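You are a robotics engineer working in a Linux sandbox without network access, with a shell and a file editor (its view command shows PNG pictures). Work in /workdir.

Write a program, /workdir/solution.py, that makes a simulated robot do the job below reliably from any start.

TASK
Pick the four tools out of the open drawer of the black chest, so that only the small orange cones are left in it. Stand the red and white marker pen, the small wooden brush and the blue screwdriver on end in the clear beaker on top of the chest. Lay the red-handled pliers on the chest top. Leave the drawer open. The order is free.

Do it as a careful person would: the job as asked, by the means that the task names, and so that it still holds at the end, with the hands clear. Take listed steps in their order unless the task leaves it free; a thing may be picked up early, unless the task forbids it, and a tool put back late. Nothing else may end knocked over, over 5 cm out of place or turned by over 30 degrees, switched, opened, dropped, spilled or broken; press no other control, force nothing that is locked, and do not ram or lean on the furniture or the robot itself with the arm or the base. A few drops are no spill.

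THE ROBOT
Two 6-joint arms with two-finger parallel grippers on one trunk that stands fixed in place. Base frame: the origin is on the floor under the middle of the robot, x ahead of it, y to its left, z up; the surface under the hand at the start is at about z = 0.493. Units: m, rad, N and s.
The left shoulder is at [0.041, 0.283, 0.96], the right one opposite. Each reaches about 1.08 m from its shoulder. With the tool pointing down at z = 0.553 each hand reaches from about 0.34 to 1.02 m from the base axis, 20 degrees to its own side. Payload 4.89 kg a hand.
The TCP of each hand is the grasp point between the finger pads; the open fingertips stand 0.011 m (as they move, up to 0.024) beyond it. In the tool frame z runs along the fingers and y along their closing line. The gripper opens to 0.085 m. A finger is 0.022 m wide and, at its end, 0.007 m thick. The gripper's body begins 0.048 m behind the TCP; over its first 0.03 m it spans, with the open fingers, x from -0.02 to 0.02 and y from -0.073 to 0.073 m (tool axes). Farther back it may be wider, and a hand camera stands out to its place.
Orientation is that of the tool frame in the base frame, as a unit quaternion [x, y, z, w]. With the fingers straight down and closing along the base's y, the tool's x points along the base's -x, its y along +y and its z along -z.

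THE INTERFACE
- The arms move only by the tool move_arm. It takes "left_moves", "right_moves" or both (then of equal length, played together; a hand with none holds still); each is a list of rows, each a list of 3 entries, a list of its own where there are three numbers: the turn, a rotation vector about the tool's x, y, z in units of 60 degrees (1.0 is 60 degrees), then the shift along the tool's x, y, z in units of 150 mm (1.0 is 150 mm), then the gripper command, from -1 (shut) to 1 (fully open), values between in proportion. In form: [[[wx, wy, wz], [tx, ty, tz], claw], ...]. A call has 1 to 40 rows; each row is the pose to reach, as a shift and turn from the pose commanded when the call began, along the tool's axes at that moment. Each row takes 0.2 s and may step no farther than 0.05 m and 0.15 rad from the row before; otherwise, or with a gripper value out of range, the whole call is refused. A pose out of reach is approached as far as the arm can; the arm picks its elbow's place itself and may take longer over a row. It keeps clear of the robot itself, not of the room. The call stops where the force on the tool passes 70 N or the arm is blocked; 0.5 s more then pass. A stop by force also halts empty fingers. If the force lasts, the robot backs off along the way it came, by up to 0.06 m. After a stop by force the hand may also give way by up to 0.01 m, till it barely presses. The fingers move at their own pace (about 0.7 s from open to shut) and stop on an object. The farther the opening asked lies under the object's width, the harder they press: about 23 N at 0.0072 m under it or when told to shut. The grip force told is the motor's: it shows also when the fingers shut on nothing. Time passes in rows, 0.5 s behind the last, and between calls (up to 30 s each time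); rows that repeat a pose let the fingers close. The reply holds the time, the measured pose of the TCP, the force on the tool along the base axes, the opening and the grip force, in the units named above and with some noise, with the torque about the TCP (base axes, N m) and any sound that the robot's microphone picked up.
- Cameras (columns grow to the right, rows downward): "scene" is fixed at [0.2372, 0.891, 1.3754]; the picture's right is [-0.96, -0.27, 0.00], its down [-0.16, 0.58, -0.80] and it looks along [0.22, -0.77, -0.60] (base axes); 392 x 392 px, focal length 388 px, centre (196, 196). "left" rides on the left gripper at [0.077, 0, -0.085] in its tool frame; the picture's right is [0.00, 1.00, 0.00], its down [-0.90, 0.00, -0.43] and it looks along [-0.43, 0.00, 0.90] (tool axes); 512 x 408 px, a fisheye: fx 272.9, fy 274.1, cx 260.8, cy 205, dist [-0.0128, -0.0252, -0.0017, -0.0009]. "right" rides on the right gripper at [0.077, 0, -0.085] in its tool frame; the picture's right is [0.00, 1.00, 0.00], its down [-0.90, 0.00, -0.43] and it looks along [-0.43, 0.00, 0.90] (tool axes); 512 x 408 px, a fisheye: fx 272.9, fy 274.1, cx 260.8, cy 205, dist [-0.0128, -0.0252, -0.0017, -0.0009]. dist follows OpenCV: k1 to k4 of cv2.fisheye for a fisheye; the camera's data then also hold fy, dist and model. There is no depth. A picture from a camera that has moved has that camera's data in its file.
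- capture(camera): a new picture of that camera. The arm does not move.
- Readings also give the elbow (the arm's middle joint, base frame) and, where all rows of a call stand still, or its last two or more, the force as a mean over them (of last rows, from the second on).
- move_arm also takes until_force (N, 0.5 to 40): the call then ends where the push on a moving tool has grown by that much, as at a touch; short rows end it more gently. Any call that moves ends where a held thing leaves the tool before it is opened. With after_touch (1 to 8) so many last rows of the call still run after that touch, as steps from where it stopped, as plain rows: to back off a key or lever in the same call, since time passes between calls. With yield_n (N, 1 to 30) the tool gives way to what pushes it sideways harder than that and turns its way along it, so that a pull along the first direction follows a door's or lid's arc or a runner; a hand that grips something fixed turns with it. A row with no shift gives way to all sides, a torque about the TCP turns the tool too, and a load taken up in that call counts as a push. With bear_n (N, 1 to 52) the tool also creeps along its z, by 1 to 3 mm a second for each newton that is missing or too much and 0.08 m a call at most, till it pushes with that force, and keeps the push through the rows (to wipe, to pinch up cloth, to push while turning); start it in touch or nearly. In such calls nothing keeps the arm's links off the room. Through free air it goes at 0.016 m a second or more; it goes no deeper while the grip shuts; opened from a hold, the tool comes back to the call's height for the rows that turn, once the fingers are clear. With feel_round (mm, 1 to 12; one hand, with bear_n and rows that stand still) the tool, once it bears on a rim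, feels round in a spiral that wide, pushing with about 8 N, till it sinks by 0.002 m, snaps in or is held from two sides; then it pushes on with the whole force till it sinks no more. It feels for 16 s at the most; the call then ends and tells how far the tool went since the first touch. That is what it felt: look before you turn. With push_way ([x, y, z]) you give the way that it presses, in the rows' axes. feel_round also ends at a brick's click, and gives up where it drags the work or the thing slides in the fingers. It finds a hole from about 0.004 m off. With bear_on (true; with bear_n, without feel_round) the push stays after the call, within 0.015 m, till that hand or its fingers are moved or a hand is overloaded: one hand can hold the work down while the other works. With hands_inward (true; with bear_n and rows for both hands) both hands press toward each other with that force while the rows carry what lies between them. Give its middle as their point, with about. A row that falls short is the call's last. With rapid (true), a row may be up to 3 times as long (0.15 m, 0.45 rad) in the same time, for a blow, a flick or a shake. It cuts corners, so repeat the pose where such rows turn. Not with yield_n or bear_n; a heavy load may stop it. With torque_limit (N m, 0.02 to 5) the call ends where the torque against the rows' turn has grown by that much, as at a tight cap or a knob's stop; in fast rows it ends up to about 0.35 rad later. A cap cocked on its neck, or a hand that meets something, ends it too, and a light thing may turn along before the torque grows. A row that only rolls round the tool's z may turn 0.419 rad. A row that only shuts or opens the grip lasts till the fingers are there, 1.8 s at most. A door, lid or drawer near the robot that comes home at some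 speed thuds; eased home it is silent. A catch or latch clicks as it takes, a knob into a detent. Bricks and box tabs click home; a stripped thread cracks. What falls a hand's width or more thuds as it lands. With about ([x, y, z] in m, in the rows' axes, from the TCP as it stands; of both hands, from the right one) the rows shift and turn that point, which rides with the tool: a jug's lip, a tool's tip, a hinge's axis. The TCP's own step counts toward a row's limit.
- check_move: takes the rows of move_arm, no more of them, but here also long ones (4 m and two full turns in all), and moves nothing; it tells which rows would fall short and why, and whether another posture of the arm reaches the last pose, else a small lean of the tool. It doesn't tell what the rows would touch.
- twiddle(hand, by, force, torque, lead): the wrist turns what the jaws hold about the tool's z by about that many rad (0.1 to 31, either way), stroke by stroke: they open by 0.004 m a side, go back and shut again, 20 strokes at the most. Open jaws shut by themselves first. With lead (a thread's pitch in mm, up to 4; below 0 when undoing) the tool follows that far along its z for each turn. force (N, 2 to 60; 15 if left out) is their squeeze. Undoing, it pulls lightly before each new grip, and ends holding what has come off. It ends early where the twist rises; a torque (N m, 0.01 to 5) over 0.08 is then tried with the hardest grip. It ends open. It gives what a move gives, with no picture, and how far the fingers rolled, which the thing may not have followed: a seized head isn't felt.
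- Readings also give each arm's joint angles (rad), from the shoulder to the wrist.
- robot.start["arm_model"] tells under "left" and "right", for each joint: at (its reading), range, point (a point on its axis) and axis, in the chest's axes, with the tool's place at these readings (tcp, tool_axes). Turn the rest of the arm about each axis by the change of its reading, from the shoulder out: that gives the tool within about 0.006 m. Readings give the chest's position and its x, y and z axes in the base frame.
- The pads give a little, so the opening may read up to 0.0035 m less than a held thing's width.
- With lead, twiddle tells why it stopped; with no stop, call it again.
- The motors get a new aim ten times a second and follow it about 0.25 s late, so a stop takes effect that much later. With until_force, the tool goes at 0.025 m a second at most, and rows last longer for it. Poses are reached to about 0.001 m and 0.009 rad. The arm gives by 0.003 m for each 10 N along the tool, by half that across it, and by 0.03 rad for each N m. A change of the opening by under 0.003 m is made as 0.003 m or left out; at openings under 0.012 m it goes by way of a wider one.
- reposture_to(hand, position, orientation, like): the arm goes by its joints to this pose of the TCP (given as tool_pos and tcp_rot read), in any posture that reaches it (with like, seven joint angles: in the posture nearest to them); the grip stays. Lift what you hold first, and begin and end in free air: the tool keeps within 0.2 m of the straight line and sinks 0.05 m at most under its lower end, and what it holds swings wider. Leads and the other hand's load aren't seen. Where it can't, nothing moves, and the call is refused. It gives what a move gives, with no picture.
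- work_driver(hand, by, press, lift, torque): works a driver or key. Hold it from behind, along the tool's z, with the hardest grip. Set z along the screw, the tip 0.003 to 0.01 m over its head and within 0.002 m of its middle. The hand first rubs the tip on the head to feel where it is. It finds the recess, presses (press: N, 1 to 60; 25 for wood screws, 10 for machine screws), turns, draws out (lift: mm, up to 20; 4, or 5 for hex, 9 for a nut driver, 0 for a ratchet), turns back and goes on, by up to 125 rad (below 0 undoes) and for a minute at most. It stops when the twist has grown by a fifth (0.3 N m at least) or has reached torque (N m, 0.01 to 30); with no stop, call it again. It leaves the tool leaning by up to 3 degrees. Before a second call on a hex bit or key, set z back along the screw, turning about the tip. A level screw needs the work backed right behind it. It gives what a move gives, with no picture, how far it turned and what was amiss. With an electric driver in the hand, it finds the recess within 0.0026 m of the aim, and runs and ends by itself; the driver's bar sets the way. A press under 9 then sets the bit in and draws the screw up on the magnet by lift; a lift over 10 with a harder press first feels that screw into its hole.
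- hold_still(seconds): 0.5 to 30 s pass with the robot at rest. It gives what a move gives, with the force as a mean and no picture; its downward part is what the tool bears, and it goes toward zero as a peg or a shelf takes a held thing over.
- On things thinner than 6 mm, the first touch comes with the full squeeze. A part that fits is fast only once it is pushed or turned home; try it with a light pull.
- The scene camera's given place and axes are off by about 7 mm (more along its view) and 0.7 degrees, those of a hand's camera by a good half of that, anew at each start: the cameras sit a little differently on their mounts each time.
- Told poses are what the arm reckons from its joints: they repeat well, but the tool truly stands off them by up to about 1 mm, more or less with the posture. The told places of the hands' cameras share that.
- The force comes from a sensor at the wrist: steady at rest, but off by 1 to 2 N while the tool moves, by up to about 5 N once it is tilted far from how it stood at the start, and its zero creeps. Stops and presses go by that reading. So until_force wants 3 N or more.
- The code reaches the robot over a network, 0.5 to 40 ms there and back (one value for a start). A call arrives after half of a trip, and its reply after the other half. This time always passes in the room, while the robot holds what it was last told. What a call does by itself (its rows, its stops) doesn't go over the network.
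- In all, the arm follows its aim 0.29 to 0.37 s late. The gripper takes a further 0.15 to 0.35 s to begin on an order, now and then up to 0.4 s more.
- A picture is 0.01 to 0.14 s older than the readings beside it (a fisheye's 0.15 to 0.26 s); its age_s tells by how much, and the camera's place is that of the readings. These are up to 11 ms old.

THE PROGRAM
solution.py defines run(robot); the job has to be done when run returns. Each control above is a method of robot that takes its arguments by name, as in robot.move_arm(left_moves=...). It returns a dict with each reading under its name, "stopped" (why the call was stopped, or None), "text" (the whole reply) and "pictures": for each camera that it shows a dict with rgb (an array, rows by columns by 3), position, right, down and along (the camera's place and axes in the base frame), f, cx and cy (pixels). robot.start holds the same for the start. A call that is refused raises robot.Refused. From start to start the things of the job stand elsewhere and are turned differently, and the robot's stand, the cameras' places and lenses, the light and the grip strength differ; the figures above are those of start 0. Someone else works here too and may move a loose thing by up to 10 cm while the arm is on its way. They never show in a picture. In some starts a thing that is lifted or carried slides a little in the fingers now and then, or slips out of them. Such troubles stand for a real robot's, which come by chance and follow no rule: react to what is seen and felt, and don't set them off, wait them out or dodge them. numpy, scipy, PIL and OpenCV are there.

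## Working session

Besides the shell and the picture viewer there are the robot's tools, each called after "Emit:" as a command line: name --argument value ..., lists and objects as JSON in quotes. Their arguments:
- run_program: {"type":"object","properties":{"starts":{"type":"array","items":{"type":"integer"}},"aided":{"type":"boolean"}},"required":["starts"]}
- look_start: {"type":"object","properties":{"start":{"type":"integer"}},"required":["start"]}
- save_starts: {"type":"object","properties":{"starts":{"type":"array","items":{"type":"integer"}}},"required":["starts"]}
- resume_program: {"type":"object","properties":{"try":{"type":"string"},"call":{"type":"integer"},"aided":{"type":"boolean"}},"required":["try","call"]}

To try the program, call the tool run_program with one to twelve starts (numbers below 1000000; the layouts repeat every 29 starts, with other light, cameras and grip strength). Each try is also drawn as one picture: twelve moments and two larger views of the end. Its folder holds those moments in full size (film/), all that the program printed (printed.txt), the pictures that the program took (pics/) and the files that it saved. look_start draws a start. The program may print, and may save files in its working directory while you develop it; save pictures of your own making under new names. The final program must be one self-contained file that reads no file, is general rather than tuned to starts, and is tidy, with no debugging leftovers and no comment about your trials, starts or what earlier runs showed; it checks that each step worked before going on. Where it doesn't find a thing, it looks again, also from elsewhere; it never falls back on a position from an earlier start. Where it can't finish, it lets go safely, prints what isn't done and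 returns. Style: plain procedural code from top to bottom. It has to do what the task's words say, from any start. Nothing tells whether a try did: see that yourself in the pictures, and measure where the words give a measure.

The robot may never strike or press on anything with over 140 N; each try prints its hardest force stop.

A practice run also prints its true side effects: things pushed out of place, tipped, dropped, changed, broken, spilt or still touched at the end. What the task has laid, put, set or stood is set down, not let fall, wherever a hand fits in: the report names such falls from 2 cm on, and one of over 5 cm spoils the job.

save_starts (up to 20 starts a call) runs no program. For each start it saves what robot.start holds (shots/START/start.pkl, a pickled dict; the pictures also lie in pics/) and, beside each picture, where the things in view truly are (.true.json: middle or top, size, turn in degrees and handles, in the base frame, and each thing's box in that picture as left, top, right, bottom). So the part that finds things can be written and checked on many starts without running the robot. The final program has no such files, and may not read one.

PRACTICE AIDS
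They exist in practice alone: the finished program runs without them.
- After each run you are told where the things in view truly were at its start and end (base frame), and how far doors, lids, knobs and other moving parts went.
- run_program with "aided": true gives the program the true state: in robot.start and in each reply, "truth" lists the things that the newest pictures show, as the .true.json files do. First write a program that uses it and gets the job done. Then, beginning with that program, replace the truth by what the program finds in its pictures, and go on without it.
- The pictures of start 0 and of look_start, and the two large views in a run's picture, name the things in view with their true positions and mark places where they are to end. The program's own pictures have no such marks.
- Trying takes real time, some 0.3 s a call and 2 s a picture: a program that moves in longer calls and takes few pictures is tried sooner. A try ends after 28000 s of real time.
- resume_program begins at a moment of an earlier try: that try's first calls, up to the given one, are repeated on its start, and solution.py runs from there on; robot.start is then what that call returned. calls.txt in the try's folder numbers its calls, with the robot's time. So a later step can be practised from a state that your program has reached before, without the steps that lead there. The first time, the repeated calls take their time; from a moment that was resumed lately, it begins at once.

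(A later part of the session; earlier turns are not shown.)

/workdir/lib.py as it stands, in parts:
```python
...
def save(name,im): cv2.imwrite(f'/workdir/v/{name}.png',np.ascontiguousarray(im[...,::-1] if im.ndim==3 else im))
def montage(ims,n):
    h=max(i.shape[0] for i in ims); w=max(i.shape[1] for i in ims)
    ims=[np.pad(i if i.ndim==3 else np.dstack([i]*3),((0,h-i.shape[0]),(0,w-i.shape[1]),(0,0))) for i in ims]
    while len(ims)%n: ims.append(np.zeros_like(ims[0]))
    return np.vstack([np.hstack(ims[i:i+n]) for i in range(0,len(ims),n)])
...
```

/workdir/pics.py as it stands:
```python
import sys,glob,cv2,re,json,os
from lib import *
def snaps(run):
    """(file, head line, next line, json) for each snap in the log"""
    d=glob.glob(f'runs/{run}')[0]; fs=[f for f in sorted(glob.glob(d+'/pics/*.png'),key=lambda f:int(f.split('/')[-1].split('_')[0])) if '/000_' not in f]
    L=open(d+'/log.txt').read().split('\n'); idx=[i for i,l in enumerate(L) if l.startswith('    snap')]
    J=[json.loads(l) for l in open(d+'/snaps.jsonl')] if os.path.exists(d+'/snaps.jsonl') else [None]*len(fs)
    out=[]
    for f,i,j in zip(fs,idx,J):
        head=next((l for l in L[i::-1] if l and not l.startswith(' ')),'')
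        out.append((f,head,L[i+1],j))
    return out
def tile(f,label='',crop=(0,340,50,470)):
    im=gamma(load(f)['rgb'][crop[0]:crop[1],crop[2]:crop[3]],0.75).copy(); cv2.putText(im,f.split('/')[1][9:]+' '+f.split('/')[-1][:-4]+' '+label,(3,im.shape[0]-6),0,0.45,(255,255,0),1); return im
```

```bash
cd /workdir && cat > tl.py <<'E'
from pics import *
# timeline of true changes
last={}
for s in snaps(sys.argv[1]):
    for t in s[3]['truth'] or []:
        if 'centre' not in t or 'drawer' in t['name'] or 'swivel' in t['name']: continue
        n=t['name'].split()[-1]; c=np.array(t['centre'])
        if s[3]['grip'] and s[3]['grip'][0] in t['name']: continue
        if n not in last or np.linalg.norm(c-last[n])>0.006:
            if n in last: print(s[0].split('/')[-1][:-4],s[1][:28],'|',n,t['centre'],t['yaw'],t['tilt'])
            last[n]=c
E
python3 tl.py 011_start44; python3 - <<'E'
from pics import *
ims=[]
S=[s for s in snaps('011_start40') if s[1].startswith('pick marker')]
for s in S[:2]: ims.append(tile(s[0],'',(40,380,60,460)))
S=snaps('011_start44'); k=[i for i,s in enumerate(S) if 'missed' in s[1]]
for s in [S[k[0]-1],S[k[0]],S[k[-1]+1]]: ims.append(tile(s[0],'',(40,380,60,460)))
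k=[i for i,s in enumerate(S) if s[1].startswith('pick screwdriver')]
for i in k[:2]+k[-1:]: ims.append(tile(S[i][0],'',(40,380,60,460)))
save('m',montage(ims,4))
E
```

```text
013_right beaker [ 1.0042 -0.0362  0.9 | cone [0.679, -0.005, 0.512] -38.0 0
013_right beaker [ 1.0042 -0.0362  0.9 | cone [0.679, 0.055, 0.512] -51.0 0
013_right beaker [ 1.0042 -0.0362  0.9 | cone [0.609, -0.065, 0.512] -64.0 0
013_right beaker [ 1.0042 -0.0362  0.9 | cone [0.609, -0.005, 0.512] -77.0 0
013_right beaker [ 1.0042 -0.0362  0.9 | cone [0.609, 0.055, 0.512] -90.0 0
017_right beaker [ 1.0042 -0.0362  0.9 | cone [0.679, -0.065, 0.512] -25.0 0
017_right beaker [ 1.0042 -0.0362  0.9 | cone [0.609, -0.065, 0.512] -64.0 0
017_right beaker [ 1.0042 -0.0362  0.9 | cone [0.679, -0.005, 0.512] -38.0 0
017_right beaker [ 1.0042 -0.0362  0.9 | cone [0.609, -0.005, 0.512] -77.0 0
017_right beaker [ 1.0042 -0.0362  0.9 | cone [0.679, 0.055, 0.512] -51.0 0
017_right beaker [ 1.0042 -0.0362  0.9 | cone [0.609, 0.055, 0.512] -90.0 0
023_right beaker [ 1.0042 -0.0362  0.9 | cone [0.609, -0.005, 0.512] -77.0 0
023_right beaker [ 1.0042 -0.0362  0.9 | cone [0.609, 0.055, 0.512] -90.0 0
023_right beaker [ 1.0042 -0.0362  0.9 | cone [0.609, -0.065, 0.512] -64.0 0
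023_right beaker [ 1.0042 -0.0362  0.9 | cone [0.679, -0.005, 0.512] -38.0 0
023_right beaker [ 1.0042 -0.0362  0.9 | cone [0.679, 0.055, 0.512] -51.0 0
023_right beaker [ 1.0042 -0.0362  0.9 | cone [0.679, -0.065, 0.512] -25.0 0
027_right beaker [ 1.0042 -0.0362  0.9 | cone [0.679, 0.055, 0.512] -51.0 0
027_right beaker [ 1.0042 -0.0362  0.9 | cone [0.609, 0.055, 0.512] -90.0 0
027_right beaker [ 1.0042 -0.0362  0.9 | cone [0.679, -0.005, 0.512] -38.0 0
027_right beaker [ 1.0042 -0.0362  0.9 | cone [0.609, -0.005, 0.512] -77.0 0
027_right beaker [ 1.0042 -0.0362  0.9 | cone [0.679, -0.065, 0.512] -25.0 0
027_right beaker [ 1.0042 -0.0362  0.9 | cone [0.609, -0.065, 0.512] -64.0 0
031_right beaker [ 1.0042 -0.0362  0.9 | cone [0.679, -0.005, 0.512] -38.0 0
031_right beaker [ 1.0042 -0.0362  0.9 | cone [0.679, -0.065, 0.512] -25.0 0
031_right beaker [ 1.0042 -0.0362  0.9 | cone [0.679, 0.055, 0.512] -51.0 0
031_right beaker [ 1.0042 -0.0362  0.9 | cone [0.609, -0.005, 0.512] -77.0 0
031_right beaker [ 1.0042 -0.0362  0.9 | cone [0.609, -0.065, 0.512] -64.0 0
031_right beaker [ 1.0042 -0.0362  0.9 | cone [0.609, 0.055, 0.512] -90.0 0
037_left right mount [ 0.0016 -0.0056 | cone [0.679, 0.055, 0.512] -51.0 0
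041_left right mount [ 0.0016 -0.0056 | cone [0.609, -0.065, 0.512] -64.0 0
041_left right mount [ 0.0016 -0.0056 | cone [0.679, -0.065, 0.512] -25.0 0
041_left right mount [ 0.0016 -0.0056 | cone [0.609, -0.005, 0.512] -77.0 0
041_left right mount [ 0.0016 -0.0056 | cone [0.679, -0.005, 0.512] -38.0 0
041_left right mount [ 0.0016 -0.0056 | cone [0.609, 0.055, 0.512] -90.0 0
041_left right mount [ 0.0016 -0.0056 | cone [0.679, 0.055, 0.512] -51.0 0
045_left right mount [ 0.0016 -0.0056 | cone [0.609, -0.005, 0.512] -77.0 0
045_left right mount [ 0.0016 -0.0056 | cone [0.609, -0.065, 0.512] -64.0 0
045_left right mount [ 0.0016 -0.0056 | cone [0.609, 0.055, 0.512] -90.0 0
045_left right mount [ 0.0016 -0.0056 | cone [0.679, -0.005, 0.512] -38.0 0
045_left right mount [ 0.0016 -0.0056 | cone [0.679, -0.065, 0.512] -25.0 0
045_left right mount [ 0.0016 -0.0056 | cone [0.679, 0.055, 0.512] -51.0 0
051_left right mount [ 0.0016 -0.0056 | cone [0.609, 0.055, 0.512] -90.0 0
051_left right mount [ 0.0016 -0.0056 | cone [0.679, 0.055, 0.512] -51.0 0
051_left right mount [ 0.0016 -0.0056 | cone [0.609, -0.005, 0.512] -77.0 0
051_left right mount [ 0.0016 -0.0056 | cone [0.679, -0.005, 0.512] -38.0 0
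051_left right mount [ 0.0016 -0.0056 | cone [0.609, -0.065, 0.512] -64.0 0
051_left right mount [ 0.0016 -0.0056 | cone [0.679, -0.065, 0.512] -25.0 0
055_left right mount [ 0.0016 -0.0056 | cone [0.679, -0.005, 0.512] -38.0 0
055_left right mount [ 0.0016 -0.0056 | cone [0.679, -0.065, 0.512] -25.0 0
055_left right mount [ 0.0016 -0.0056 | cone [0.679, 0.055, 0.512] -51.0 0
055_left right mount [ 0.0016 -0.0056 | cone [0.609, -0.005, 0.512] -77.0 0
055_left right mount [ 0.0016 -0.0056 | cone [0.609, -0.065, 0.512] -64.0 0
055_left right mount [ 0.0016 -0.0056 | cone [0.609, 0.055, 0.512] -90.0 0
060_left pick pliers left 0.0 0.005 1 | cone [0.679, -0.065, 0.512] -25.0 0
060_left pick pliers left 0.0 0.005 1 | cone [0.679, -0.005, 0.512] -38.0 0
060_left pick pliers left 0.0 0.005 1 | cone [0.609, -0.065, 0.512] -64.0 0
060_left pick pliers left 0.0 0.005 1 | cone [0.609, -0.005, 0.512] -77.0 0
060_left pick pliers left 0.0 0.005 1 | cone [0.679, 0.055, 0.512] -51.0 0
060_left pick pliers left 0.0 0.005 1 | cone [0.609, 0.055, 0.512] -90.0 0
075_left TROUBLE the fingers missed t | pliers [0.706, -0.137, 0.501] -75.0 1
075_left TROUBLE the fingers missed t | cone [0.679, -0.005, 0.512] -38.0 0
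075_left TROUBLE the fingers missed t | cone [0.624, -0.098, 0.512] -121.0 0
075_left TROUBLE the fingers missed t | cone [0.606, -0.064, 0.512] -66.0 0
075_left TROUBLE the fingers missed t | cone [0.679, 0.055, 0.512] -51.0 0
075_left TROUBLE the fingers missed t | cone [0.609, -0.005, 0.512] -77.0 0
075_left TROUBLE the fingers missed t | cone [0.609, 0.055, 0.512] -90.0 0
079_left TROUBLE the fingers missed t | cone [0.679, -0.005, 0.512] -38.0 0
079_left TROUBLE the fingers missed t | cone [0.679, 0.055, 0.512] -51.0 0
079_left TROUBLE the fingers missed t | cone [0.624, -0.098, 0.512] -121.0 0
079_left TROUBLE the fingers missed t | cone [0.606, -0.064, 0.512] -66.0 0
079_left TROUBLE the fingers missed t | cone [0.609, -0.005, 0.512] -77.0 0
079_left TROUBLE the fingers missed t | cone [0.609, 0.055, 0.512] -90.0 0
084_right TROUBLE the fingers missed t | cone [0.624, -0.098, 0.512] -121.0 0
084_right TROUBLE the fingers missed t | cone [0.679, -0.005, 0.512] -38.0 0
084_right TROUBLE the fingers missed t | cone [0.606, -0.064, 0.512] -66.0 0
084_right TROUBLE the fingers missed t | cone [0.609, -0.005, 0.512] -77.0 0
084_right TROUBLE the fingers missed t | cone [0.679, 0.055, 0.512] -51.0 0
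084_right TROUBLE the fingers missed t | cone [0.609, 0.055, 0.512] -90.0 0
093_left TROUBLE the fingers missed t | cone [0.679, 0.055, 0.512] -51.0 0
093_left TROUBLE the fingers missed t | cone [0.609, 0.055, 0.512] -90.0 0
097_left TROUBLE the fingers missed t | cone [0.679, 0.055, 0.512] -51.0 0
097_left TROUBLE the fingers missed t | cone [0.679, -0.005, 0.512] -38.0 0
097_left TROUBLE the fingers missed t | cone [0.609, 0.055, 0.512] -90.0 0
097_left TROUBLE the fingers missed t | cone [0.609, -0.005, 0.512] -77.0 0
097_left TROUBLE the fingers missed t | cone [0.606, -0.064, 0.512] -66.0 0
097_left TROUBLE the fingers missed t | cone [0.624, -0.098, 0.512] -121.0 0
102_right TROUBLE the fingers missed t | cone [0.606, -0.064, 0.512] -66.0 0
102_right TROUBLE the fingers missed t | cone [0.679, -0.005, 0.512] -38.0 0
102_right TROUBLE the fingers missed t | cone [0.609, -0.005, 0.512] -77.0 0
102_right TROUBLE the fingers missed t | cone [0.679, 0.055, 0.512] -51.0 0
102_right TROUBLE the fingers missed t | cone [0.609, 0.055, 0.512] -90.0 0
105_right TROUBLE the fingers missed t | cone [0.679, 0.055, 0.512] -51.0 0
105_right TROUBLE the fingers missed t | cone [0.679, -0.005, 0.512] -38.0 0
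105_right TROUBLE the fingers missed t | cone [0.609, 0.055, 0.512] -90.0 0
105_right TROUBLE the fingers missed t | cone [0.609, -0.005, 0.512] -77.0 0
105_right TROUBLE the fingers missed t | cone [0.606, -0.064, 0.512] -66.0 0
105_right TROUBLE the fingers missed t | cone [0.624, -0.098, 0.512] -121.0 0
111_left pick pliers left 0.0 0.005 1 | cone [0.679, -0.005, 0.512] -38.0 0
111_left pick pliers left 0.0 0.005 1 | cone [0.606, -0.064, 0.512] -66.0 0
111_left pick pliers left 0.0 0.005 1 | cone [0.609, -0.005, 0.512] -77.0 0
111_left pick pliers left 0.0 0.005 1 | cone [0.679, 0.055, 0.512] -51.0 0
111_left pick pliers left 0.0 0.005 1 | cone [0.609, 0.055, 0.512] -90.0 0
120_left TROUBLE the fingers did not  | cone [0.624, -0.098, 0.512] -121.0 0
120_left TROUBLE the fingers did not  | cone [0.679, -0.005, 0.512] -38.0 0
120_left TROUBLE the fingers did not  | cone [0.606, -0.064, 0.512] -66.0 0
120_left TROUBLE the fingers did not  | cone [0.679, 0.055, 0.512] -51.0 0
120_left TROUBLE the fingers did not  | cone [0.609, -0.005, 0.512] -77.0 0
120_left TROUBLE the fingers did not  | cone [0.609, 0.055, 0.512] -90.0 0
123_left TROUBLE the fingers did not  | cone [0.679, -0.005, 0.512] -38.0 0
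123_left TROUBLE the fingers did not  | cone [0.679, 0.055, 0.512] -51.0 0
123_left TROUBLE the fingers did not  | cone [0.624, -0.098, 0.512] -121.0 0
123_left TROUBLE the fingers did not  | cone [0.606, -0.064, 0.512] -66.0 0
123_left TROUBLE the fingers did not  | cone [0.609, -0.005, 0.512] -77.0 0
123_left TROUBLE the fingers did not  | cone [0.609, 0.055, 0.512] -90.0 0
128_right TROUBLE the fingers did not  | cone [0.624, -0.098, 0.512] -121.0 0
128_right TROUBLE the fingers did not  | cone [0.679, -0.005, 0.512] -38.0 0
128_right TROUBLE the fingers did not  | cone [0.606, -0.064, 0.512] -66.0 0
128_right TROUBLE the fingers did not  | cone [0.609, -0.005, 0.512] -77.0 0
128_right TROUBLE the fingers did not  | cone [0.679, 0.055, 0.512] -51.0 0
128_right TROUBLE the fingers did not  | cone [0.609, 0.055, 0.512] -90.0 0
135_right TROUBLE the fingers did not  | cone [0.624, -0.098, 0.512] -121.0 0
135_right TROUBLE the fingers did not  | cone [0.606, -0.064, 0.512] -66.0 0
135_right TROUBLE the fingers did not  | cone [0.679, -0.005, 0.512] -38.0 0
135_right TROUBLE the fingers did not  | cone [0.609, -0.005, 0.512] -77.0 0
135_right TROUBLE the fingers did not  | cone [0.679, 0.055, 0.512] -51.0 0
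135_right TROUBLE the fingers did not  | cone [0.609, 0.055, 0.512] -90.0 0
140_left TROUBLE the fingers did not  | cone [0.679, 0.055, 0.512] -51.0 0
140_left TROUBLE the fingers did not  | cone [0.609, 0.055, 0.512] -90.0 0
143_left TROUBLE the fingers did not  | cone [0.679, 0.055, 0.512] -51.0 0
143_left TROUBLE the fingers did not  | cone [0.679, -0.005, 0.512] -38.0 0
143_left TROUBLE the fingers did not  | cone [0.609, 0.055, 0.512] -90.0 0
143_left TROUBLE the fingers did not  | cone [0.609, -0.005, 0.512] -77.0 0
143_left TROUBLE the fingers did not  | cone [0.606, -0.064, 0.512] -66.0 0
143_left TROUBLE the fingers did not  | cone [0.624, -0.098, 0.512] -121.0 0
147_left TROUBLE the fingers did not  | cone [0.679, 0.055, 0.512] -51.0 0
147_left TROUBLE the fingers did not  | cone [0.679, -0.005, 0.512] -38.0 0
147_left TROUBLE the fingers did not  | cone [0.609, 0.055, 0.512] -90.0 0
147_left TROUBLE the fingers did not  | cone [0.609, -0.005, 0.512] -77.0 0
147_left TROUBLE the fingers did not  | cone [0.606, -0.064, 0.512] -66.0 0
147_left TROUBLE the fingers did not  | cone [0.624, -0.098, 0.512] -121.0 0
163_left TROUBLE the fingers did not  | cone [0.679, 0.055, 0.512] -51.0 0
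163_left TROUBLE the fingers did not  | cone [0.609, 0.055, 0.512] -90.0 0
163_left TROUBLE the fingers did not  | cone [0.679, -0.005, 0.512] -38.0 0
163_left TROUBLE the fingers did not  | cone [0.609, -0.005, 0.512] -77.0 0
166_left TROUBLE the fingers did not  | cone [0.679, 0.055, 0.512] -51.0 0
166_left TROUBLE the fingers did not  | cone [0.609, 0.055, 0.512] -90.0 0
166_left TROUBLE the fingers did not  | cone [0.679, -0.005, 0.512] -38.0 0
166_left TROUBLE the fingers did not  | cone [0.609, -0.005, 0.512] -77.0 0
166_left TROUBLE the fingers did not  | cone [0.606, -0.064, 0.512] -66.0 0
166_left TROUBLE the fingers did not  | cone [0.624, -0.098, 0.512] -121.0 0
204_right pick marker right 0.0 0.055  | cone [0.609, 0.055, 0.512] -90.0 0
204_right pick marker right 0.0 0.055  | cone [0.679, 0.055, 0.512] -51.0 0
204_right pick marker right 0.0 0.055  | cone [0.609, -0.005, 0.512] -77.0 0
204_right pick marker right 0.0 0.055  | cone [0.679, -0.005, 0.512] -38.0 0
204_right pick marker right 0.0 0.055  | cone [0.606, -0.064, 0.512] -66.0 0
204_right pick marker right 0.0 0.055  | cone [0.624, -0.098, 0.512] -121.0 0
214_right pick marker right 0.0 0.055  | cone [0.609, 0.055, 0.512] -90.0 0
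214_right pick marker right 0.0 0.055  | cone [0.679, 0.055, 0.512] -51.0 0
214_right pick marker right 0.0 0.055  | cone [0.609, -0.005, 0.512] -77.0 0
214_right pick marker right 0.0 0.055  | cone [0.679, -0.005, 0.512] -38.0 0
214_right pick marker right 0.0 0.055  | cone [0.606, -0.064, 0.512] -66.0 0
214_right pick marker right 0.0 0.055  | cone [0.624, -0.098, 0.512] -121.0 0
217_right pick marker right 0.0 0.055  | cone [0.609, 0.055, 0.512] -90.0 0
217_right pick marker right 0.0 0.055  | cone [0.679, 0.055, 0.512] -51.0 0
217_right pick marker right 0.0 0.055  | cone [0.609, -0.005, 0.512] -77.0 0
217_right pick marker right 0.0 0.055  | cone [0.679, -0.005, 0.512] -38.0 0
217_right pick marker right 0.0 0.055  | cone [0.606, -0.064, 0.512] -66.0 0
217_right pick marker right 0.0 0.055  | cone [0.624, -0.098, 0.512] -121.0 0
223_right pick marker right 0.0 0.055  | pen [0.635, 0.229, 0.502] 105.0 0
223_right pick marker right 0.0 0.055  | cone [0.609, 0.055, 0.512] -90.0 0
223_right pick marker right 0.0 0.055  | cone [0.679, 0.055, 0.512] -51.0 0
223_right pick marker right 0.0 0.055  | cone [0.609, -0.005, 0.512] -77.0 0
223_right pick marker right 0.0 0.055  | cone [0.679, -0.005, 0.512] -38.0 0
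223_right pick marker right 0.0 0.055  | cone [0.606, -0.064, 0.512] -66.0 0
223_right pick marker right 0.0 0.055  | cone [0.624, -0.098, 0.512] -121.0 0
228_right pick marker right 35.0 -0.05 | cone [0.679, 0.055, 0.512] -51.0 0
228_right pick marker right 35.0 -0.05 | cone [0.609, 0.055, 0.512] -90.0 0
228_right pick marker right 35.0 -0.05 | cone [0.679, -0.005, 0.512] -38.0 0
228_right pick marker right 35.0 -0.05 | cone [0.609, -0.005, 0.512] -77.0 0
228_right pick marker right 35.0 -0.05 | cone [0.606, -0.064, 0.512] -66.0 0
228_right pick marker right 35.0 -0.05 | cone [0.624, -0.098, 0.512] -121.0 0
239_left TROUBLE the marker slipped o | pen [0.638, 0.216, 0.502] 107.0 0
239_left TROUBLE the marker slipped o | cone [0.679, 0.055, 0.512] -51.0 0
239_left TROUBLE the marker slipped o | cone [0.609, 0.055, 0.512] -90.0 0
239_left TROUBLE the marker slipped o | cone [0.679, -0.005, 0.512] -38.0 0
239_left TROUBLE the marker slipped o | cone [0.609, -0.005, 0.512] -77.0 0
239_left TROUBLE the marker slipped o | cone [0.606, -0.064, 0.512] -66.0 0
239_left TROUBLE the marker slipped o | cone [0.624, -0.098, 0.512] -121.0 0
245_right pick marker right 35.0 -0.05 | cone [0.679, 0.055, 0.512] -51.0 0
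245_right pick marker right 35.0 -0.05 | cone [0.609, 0.055, 0.512] -90.0 0
245_right pick marker right 35.0 -0.05 | cone [0.679, -0.005, 0.512] -38.0 0
245_right pick marker right 35.0 -0.05 | cone [0.609, -0.005, 0.512] -77.0 0
245_right pick marker right 35.0 -0.05 | cone [0.606, -0.064, 0.512] -66.0 0
245_right pick marker right 35.0 -0.05 | cone [0.624, -0.098, 0.512] -121.0 0
254_right pick marker right 35.0 -0.05 | cone [0.679, 0.055, 0.512] -51.0 0
254_right pick marker right 35.0 -0.05 | cone [0.609, 0.055, 0.512] -90.0 0
< truncated lines 198-201 >
...ht 35.0 -0.05 | cone [0.624, -0.098, 0.512] -121.0 0
265_right DROP marker 0 [-0.14213432 - | pen [1.022, -0.099, 0.829] -169.0 0
274_left pick screwdriver left 0.0 -0 | cone [0.606, -0.064, 0.512] -66.0 0
274_left pick screwdriver left 0.0 -0 | cone [0.679, -0.005, 0.512] -38.0 0
274_left pick screwdriver left 0.0 -0 | cone [0.609, -0.005, 0.512] -77.0 0
274_left pick screwdriver left 0.0 -0 | cone [0.679, 0.055, 0.512] -51.0 0
274_left pick screwdriver left 0.0 -0 | cone [0.609, 0.055, 0.512] -90.0 0
284_left pick screwdriver left 0.0 -0 | cone [0.624, -0.098, 0.512] -121.0 0
284_left pick screwdriver left 0.0 -0 | cone [0.606, -0.064, 0.512] -66.0 0
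284_left pick screwdriver left 0.0 -0 | cone [0.609, -0.005, 0.512] -77.0 0
284_left pick screwdriver left 0.0 -0 | cone [0.679, -0.005, 0.512] -38.0 0
284_left pick screwdriver left 0.0 -0 | cone [0.609, 0.055, 0.512] -90.0 0
284_left pick screwdriver left 0.0 -0 | cone [0.679, 0.055, 0.512] -51.0 0
288_left pick screwdriver left 0.0 -0 | cone [0.624, -0.098, 0.512] -121.0 0
288_left pick screwdriver left 0.0 -0 | cone [0.679, -0.005, 0.512] -38.0 0
288_left pick screwdriver left 0.0 -0 | cone [0.606, -0.064, 0.512] -66.0 0
288_left pick screwdriver left 0.0 -0 | cone [0.609, -0.005, 0.512] -77.0 0
288_left pick screwdriver left 0.0 -0 | cone [0.679, 0.055, 0.512] -51.0 0
288_left pick screwdriver left 0.0 -0 | cone [0.609, 0.055, 0.512] -90.0 0
295_left pick screwdriver left 0.0 -0 | screwdriver [0.769, -0.125, 0.5] -17.0 90
295_left pick screwdriver left 0.0 -0 | cone [0.624, -0.098, 0.512] -121.0 0
295_left pick screwdriver left 0.0 -0 | cone [0.679, -0.005, 0.512] -38.0 0
295_left pick screwdriver left 0.0 -0 | cone [0.606, -0.064, 0.512] -66.0 0
295_left pick screwdriver left 0.0 -0 | cone [0.609, -0.005, 0.512] -77.0 0
295_left pick screwdriver left 0.0 -0 | cone [0.679, 0.055, 0.512] -51.0 0
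295_left pick screwdriver left 0.0 -0 | cone [0.609, 0.055, 0.512] -90.0 0
300_right pick screwdriver right 0.0 0 | cone [0.624, -0.098, 0.512] -121.0 0
300_right pick screwdriver right 0.0 0 | cone [0.606, -0.064, 0.512] -66.0 0
300_right pick screwdriver right 0.0 0 | cone [0.679, -0.005, 0.512] -38.0 0
300_right pick screwdriver right 0.0 0 | cone [0.609, -0.005, 0.512] -77.0 0
300_right pick screwdriver right 0.0 0 | cone [0.679, 0.055, 0.512] -51.0 0
300_right pick screwdriver right 0.0 0 | cone [0.609, 0.055, 0.512] -90.0 0
305_right pick screwdriver right 45.0  | cone [0.624, -0.098, 0.512] -121.0 0
305_right pick screwdriver right 45.0  | cone [0.606, -0.064, 0.512] -66.0 0
305_right pick screwdriver right 45.0  | cone [0.679, -0.005, 0.512] -38.0 0
305_right pick screwdriver right 45.0  | cone [0.609, -0.005, 0.512] -77.0 0
305_right pick screwdriver right 45.0  | cone [0.679, 0.055, 0.512] -51.0 0
305_right pick screwdriver right 45.0  | cone [0.609, 0.055, 0.512] -90.0 0
312_right TROUBLE the fingers did not  | cone [0.624, -0.098, 0.512] -121.0 0
312_right TROUBLE the fingers did not  | cone [0.679, -0.005, 0.512] -38.0 0
312_right TROUBLE the fingers did not  | cone [0.606, -0.064, 0.512] -66.0 0
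312_right TROUBLE the fingers did not  | cone [0.609, -0.005, 0.512] -77.0 0
312_right TROUBLE the fingers did not  | cone [0.679, 0.055, 0.512] -51.0 0
312_right TROUBLE the fingers did not  | cone [0.609, 0.055, 0.512] -90.0 0
317_right pick screwdriver right 0.0 0 | cone [0.624, -0.098, 0.512] -121.0 0
317_right pick screwdriver right 0.0 0 | cone [0.606, -0.064, 0.512] -66.0 0
317_right pick screwdriver right 0.0 0 | cone [0.679, -0.005, 0.512] -38.0 0
317_right pick screwdriver right 0.0 0 | cone [0.609, -0.005, 0.512] -77.0 0
317_right pick screwdriver right 0.0 0 | cone [0.679, 0.055, 0.512] -51.0 0
317_right pick screwdriver right 0.0 0 | cone [0.609, 0.055, 0.512] -90.0 0
321_right push brush right False 0.027 | bit [0.786, -0.068, 0.5] -17.0 90
321_right push brush right False 0.027 | cone [0.679, -0.005, 0.512] -38.0 0
321_right push brush right False 0.027 | cone [0.679, 0.055, 0.512] -51.0 0
321_right push brush right False 0.027 | cone [0.609, -0.005, 0.512] -77.0 0
321_right push brush right False 0.027 | cone [0.609, 0.055, 0.512] -90.0 0
321_right push brush right False 0.027 | cone [0.624, -0.098, 0.512] -121.0 0
321_right push brush right False 0.027 | cone [0.606, -0.064, 0.512] -66.0 0
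329_right push brush right False 0.027 | brush [0.772, 0.035, 0.498] 53.0 0
329_right push brush right False 0.027 | cone [0.676, 0.055, 0.512] -51.0 0
329_right push brush right False 0.027 | cone [0.676, -0.005, 0.512] -38.0 0
329_right push brush right False 0.027 | cone [0.606, 0.055, 0.512] -90.0 0
329_right push brush right False 0.027 | cone [0.606, -0.005, 0.512] -77.0 0
329_right push brush right False 0.027 | cone [0.603, -0.064, 0.512] -66.0 0
329_right push brush right False 0.027 | cone [0.621, -0.098, 0.512] -121.0 0
334_right pick brush right 0.0 -0.018  | cone [0.676, -0.005, 0.512] -38.0 0
334_right pick brush right 0.0 -0.018  | cone [0.676, 0.055, 0.512] -51.0 0
334_right pick brush right 0.0 -0.018  | cone [0.606, -0.005, 0.512] -77.0 0
334_right pick brush right 0.0 -0.018  | cone [0.606, 0.055, 0.512] -90.0 0
334_right pick brush right 0.0 -0.018  | cone [0.603, -0.064, 0.512] -66.0 0
334_right pick brush right 0.0 -0.018  | cone [0.621, -0.098, 0.512] -121.0 0
343_right pick brush right 0.0 -0.018  | cone [0.676, -0.005, 0.512] -38.0 0
343_right pick brush right 0.0 -0.018  | cone [0.676, 0.055, 0.512] -51.0 0
343_right pick brush right 0.0 -0.018  | cone [0.606, -0.005, 0.512] -77.0 0
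343_right pick brush right 0.0 -0.018  | cone [0.606, 0.055, 0.512] -90.0 0
343_right pick brush right 0.0 -0.018  | cone [0.603, -0.064, 0.512] -66.0 0
343_right pick brush right 0.0 -0.018  | cone [0.621, -0.098, 0.512] -121.0 0
346_right pick brush right 0.0 -0.018  | cone [0.676, 0.055, 0.512] -51.0 0
346_right pick brush right 0.0 -0.018  | cone [0.676, -0.005, 0.512] -38.0 0
346_right pick brush right 0.0 -0.018  | cone [0.606, 0.055, 0.512] -90.0 0
346_right pick brush right 0.0 -0.018  | cone [0.606, -0.005, 0.512] -77.0 0
346_right pick brush right 0.0 -0.018  | cone [0.603, -0.064, 0.512] -66.0 0
346_right pick brush right 0.0 -0.018  | cone [0.621, -0.098, 0.512] -121.0 0
352_right pick brush right 0.0 -0.018  | brush [0.717, 0.13, 0.498] 135.0 0
352_right pick brush right 0.0 -0.018  | cone [0.676, 0.055, 0.512] -51.0 0
352_right pick brush right 0.0 -0.018  | cone [0.676, -0.005, 0.512] -38.0 0
352_right pick brush right 0.0 -0.018  | cone [0.606, 0.055, 0.512] -90.0 0
352_right pick brush right 0.0 -0.018  | cone [0.606, -0.005, 0.512] -77.0 0
352_right pick brush right 0.0 -0.018  | cone [0.603, -0.064, 0.512] -66.0 0
352_right pick brush right 0.0 -0.018  | cone [0.621, -0.098, 0.512] -121.0 0
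357_right pick brush right 35.0 0.054  | cone [0.676, 0.055, 0.512] -51.0 0
357_right pick brush right 35.0 0.054  | cone [0.606, 0.055, 0.512] -90.0 0
357_right pick brush right 35.0 0.054  | cone [0.676, -0.005, 0.512] -38.0 0
357_right pick brush right 35.0 0.054  | cone [0.606, -0.005, 0.512] -77.0 0
357_right pick brush right 35.0 0.054  | cone [0.603, -0.064, 0.512] -66.0 0
357_right pick brush right 35.0 0.054  | cone [0.621, -0.098, 0.512] -121.0 0
366_right pick brush right 35.0 0.054  | cone [0.676, 0.055, 0.512] -51.0 0
366_right pick brush right 35.0 0.054  | cone [0.606, 0.055, 0.512] -90.0 0
366_right pick brush right 35.0 0.054  | cone [0.676, -0.005, 0.512] -38.0 0
366_right pick brush right 35.0 0.054  | cone [0.606, -0.005, 0.512] -77.0 0
366_right pick brush right 35.0 0.054  | cone [0.603, -0.064, 0.512] -66.0 0
366_right pick brush right 35.0 0.054  | cone [0.621, -0.098, 0.512] -121.0 0
376_right DROP brush 0 [-0.13978867 -0 | brush [1.047, -0.11, 0.838] 101.0 90
384_right pick screwdriver right 0.0 0 | cone [0.676, -0.005, 0.512] -38.0 0
384_right pick screwdriver right 0.0 0 | cone [0.603, -0.064, 0.512] -66.0 0
384_right pick screwdriver right 0.0 0 | cone [0.606, -0.005, 0.512] -77.0 0
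384_right pick screwdriver right 0.0 0 | cone [0.676, 0.055, 0.512] -51.0 0
384_right pick screwdriver right 0.0 0 | cone [0.606, 0.055, 0.512] -90.0 0
388_right pick screwdriver right 45.0  | cone [0.621, -0.098, 0.512] -121.0 0
388_right pick screwdriver right 45.0  | cone [0.603, -0.064, 0.512] -66.0 0
388_right pick screwdriver right 45.0  | cone [0.676, -0.005, 0.512] -38.0 0
388_right pick screwdriver right 45.0  | cone [0.606, -0.005, 0.512] -77.0 0
388_right pick screwdriver right 45.0  | cone [0.676, 0.055, 0.512] -51.0 0
388_right pick screwdriver right 45.0  | cone [0.606, 0.055, 0.512] -90.0 0
395_right TROUBLE the fingers did not  | cone [0.621, -0.098, 0.512] -121.0 0
395_right TROUBLE the fingers did not  | cone [0.676, -0.005, 0.512] -38.0 0
395_right TROUBLE the fingers did not  | cone [0.603, -0.064, 0.512] -66.0 0
395_right TROUBLE the fingers did not  | cone [0.606, -0.005, 0.512] -77.0 0
395_right TROUBLE the fingers did not  | cone [0.676, 0.055, 0.512] -51.0 0
395_right TROUBLE the fingers did not  | cone [0.606, 0.055, 0.512] -90.0 0
400_right pick screwdriver right 0.0 0 | cone [0.621, -0.098, 0.512] -121.0 0
400_right pick screwdriver right 0.0 0 | cone [0.676, -0.005, 0.512] -38.0 0
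400_right pick screwdriver right 0.0 0 | cone [0.603, -0.064, 0.512] -66.0 0
400_right pick screwdriver right 0.0 0 | cone [0.606, -0.005, 0.512] -77.0 0
400_right pick screwdriver right 0.0 0 | cone [0.676, 0.055, 0.512] -51.0 0
400_right pick screwdriver right 0.0 0 | cone [0.606, 0.055, 0.512] -90.0 0
404_right TROUBLE the screwdriver lies | cone [0.621, -0.098, 0.512] -121.0 0
404_right TROUBLE the screwdriver lies | cone [0.676, -0.005, 0.512] -38.0 0
404_right TROUBLE the screwdriver lies | cone [0.603, -0.064, 0.512] -66.0 0
404_right TROUBLE the screwdriver lies | cone [0.676, 0.055, 0.512] -51.0 0
404_right TROUBLE the screwdriver lies | cone [0.606, -0.005, 0.512] -77.0 0
404_right TROUBLE the screwdriver lies | cone [0.606, 0.055, 0.512] -90.0 0
407_right TROUBLE the screwdriver lies | cone [0.676, -0.005, 0.512] -38.0 0
407_right TROUBLE the screwdriver lies | cone [0.676, 0.055, 0.512] -51.0 0
407_right TROUBLE the screwdriver lies | cone [0.621, -0.098, 0.512] -121.0 0
407_right TROUBLE the screwdriver lies | cone [0.603, -0.064, 0.512] -66.0 0
407_right TROUBLE the screwdriver lies | cone [0.606, -0.005, 0.512] -77.0 0
407_right TROUBLE the screwdriver lies | cone [0.606, 0.055, 0.512] -90.0 0
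410_right TROUBLE the screwdriver lies | cone [0.621, -0.098, 0.512] -121.0 0
410_right TROUBLE the screwdriver lies | cone [0.676, -0.005, 0.512] -38.0 0
410_right TROUBLE the screwdriver lies | cone [0.603, -0.064, 0.512] -66.0 0
410_right TROUBLE the screwdriver lies | cone [0.606, -0.005, 0.512] -77.0 0
410_right TROUBLE the screwdriver lies | cone [0.676, 0.055, 0.512] -51.0 0
410_right TROUBLE the screwdriver lies | cone [0.606, 0.055, 0.512] -90.0 0
416_right TROUBLE the screwdriver lies | cone [0.621, -0.098, 0.512] -121.0 0
416_right TROUBLE the screwdriver lies | cone [0.603, -0.064, 0.512] -66.0 0
416_right TROUBLE the screwdriver lies | cone [0.676, -0.005, 0.512] -38.0 0
416_right TROUBLE the screwdriver lies | cone [0.606, -0.005, 0.512] -77.0 0
416_right TROUBLE the screwdriver lies | cone [0.676, 0.055, 0.512] -51.0 0
416_right TROUBLE the screwdriver lies | cone [0.606, 0.055, 0.512] -90.0 0
422_left TROUBLE the screwdriver lies | cone [0.676, 0.055, 0.512] -51.0 0
422_left TROUBLE the screwdriver lies | cone [0.606, 0.055, 0.512] -90.0 0
425_left TROUBLE the screwdriver lies | cone [0.676, 0.055, 0.512] -51.0 0
425_left TROUBLE the screwdriver lies | cone [0.676, -0.005, 0.512] -38.0 0
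425_left TROUBLE the screwdriver lies | cone [0.606, 0.055, 0.512] -90.0 0
425_left TROUBLE the screwdriver lies | cone [0.606, -0.005, 0.512] -77.0 0
425_left TROUBLE the screwdriver lies | cone [0.603, -0.064, 0.512] -66.0 0
425_left TROUBLE the screwdriver lies | cone [0.621, -0.098, 0.512] -121.0 0
428_left TROUBLE the screwdriver lies | cone [0.676, 0.055, 0.512] -51.0 0
428_left TROUBLE the screwdriver lies | cone [0.676, -0.005, 0.512] -38.0 0
428_left TROUBLE the screwdriver lies | cone [0.606, 0.055, 0.512] -90.0 0
428_left TROUBLE the screwdriver lies | cone [0.606, -0.005, 0.512] -77.0 0
428_left TROUBLE the screwdriver lies | cone [0.603, -0.064, 0.512] -66.0 0
428_left TROUBLE the screwdriver lies | cone [0.621, -0.098, 0.512] -121.0 0
443_left TROUBLE the screwdriver lies | cone [0.676, 0.055, 0.512] -51.0 0
443_left TROUBLE the screwdriver lies | cone [0.606, 0.055, 0.512] -90.0 0
443_left TROUBLE the screwdriver lies | cone [0.676, -0.005, 0.512] -38.0 0
443_left TROUBLE the screwdriver lies | cone [0.606, -0.005, 0.512] -77.0 0
446_left TROUBLE the screwdriver lies | cone [0.676, 0.055, 0.512] -51.0 0
446_left TROUBLE the screwdriver lies | cone [0.606, 0.055, 0.512] -90.0 0
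446_left TROUBLE the screwdriver lies | cone [0.676, -0.005, 0.512] -38.0 0
446_left TROUBLE the screwdriver lies | cone [0.606, -0.005, 0.512] -77.0 0
446_left TROUBLE the screwdriver lies | cone [0.603, -0.064, 0.512] -66.0 0
446_left TROUBLE the screwdriver lies | cone [0.621, -0.098, 0.512] -121.0 0
481_right pick screwdriver right 45.0  | cone [0.603, -0.064, 0.512] -66.0 0
481_right pick screwdriver right 45.0  | cone [0.676, -0.005, 0.512] -38.0 0
481_right pick screwdriver right 45.0  | cone [0.606, -0.005, 0.512] -77.0 0
481_right pick screwdriver right 45.0  | cone [0.676, 0.055, 0.512] -51.0 0
481_right pick screwdriver right 45.0  | cone [0.606, 0.055, 0.512] -90.0 0
488_right TROUBLE the fingers did not  | cone [0.676, -0.005, 0.512] -38.0 0
488_right TROUBLE the fingers did not  | cone [0.621, -0.098, 0.512] -121.0 0
488_right TROUBLE the fingers did not  | cone [0.603, -0.064, 0.512] -66.0 0
488_right TROUBLE the fingers did not  | cone [0.676, 0.055, 0.512] -51.0 0
488_right TROUBLE the fingers did not  | cone [0.606, -0.005, 0.512] -77.0 0
488_right TROUBLE the fingers did not  | cone [0.606, 0.055, 0.512] -90.0 0
493_right pick screwdriver right 0.0 0 | cone [0.621, -0.098, 0.512] -121.0 0
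493_right pick screwdriver right 0.0 0 | cone [0.676, -0.005, 0.512] -38.0 0
493_right pick screwdriver right 0.0 0 | cone [0.603, -0.064, 0.512] -66.0 0
493_right pick screwdriver right 0.0 0 | cone [0.606, -0.005, 0.512] -77.0 0
493_right pick screwdriver right 0.0 0 | cone [0.676, 0.055, 0.512] -51.0 0
493_right pick screwdriver right 0.0 0 | cone [0.606, 0.055, 0.512] -90.0 0
497_right pick screwdriver right 45.0  | cone [0.621, -0.098, 0.512] -121.0 0
497_right pick screwdriver right 45.0  | cone [0.603, -0.064, 0.512] -66.0 0
497_right pick screwdriver right 45.0  | cone [0.676, -0.005, 0.512] -38.0 0
497_right pick screwdriver right 45.0  | cone [0.606, -0.005, 0.512] -77.0 0
497_right pick screwdriver right 45.0  | cone [0.676, 0.055, 0.512] -51.0 0
497_right pick screwdriver right 45.0  | cone [0.606, 0.055, 0.512] -90.0 0
```

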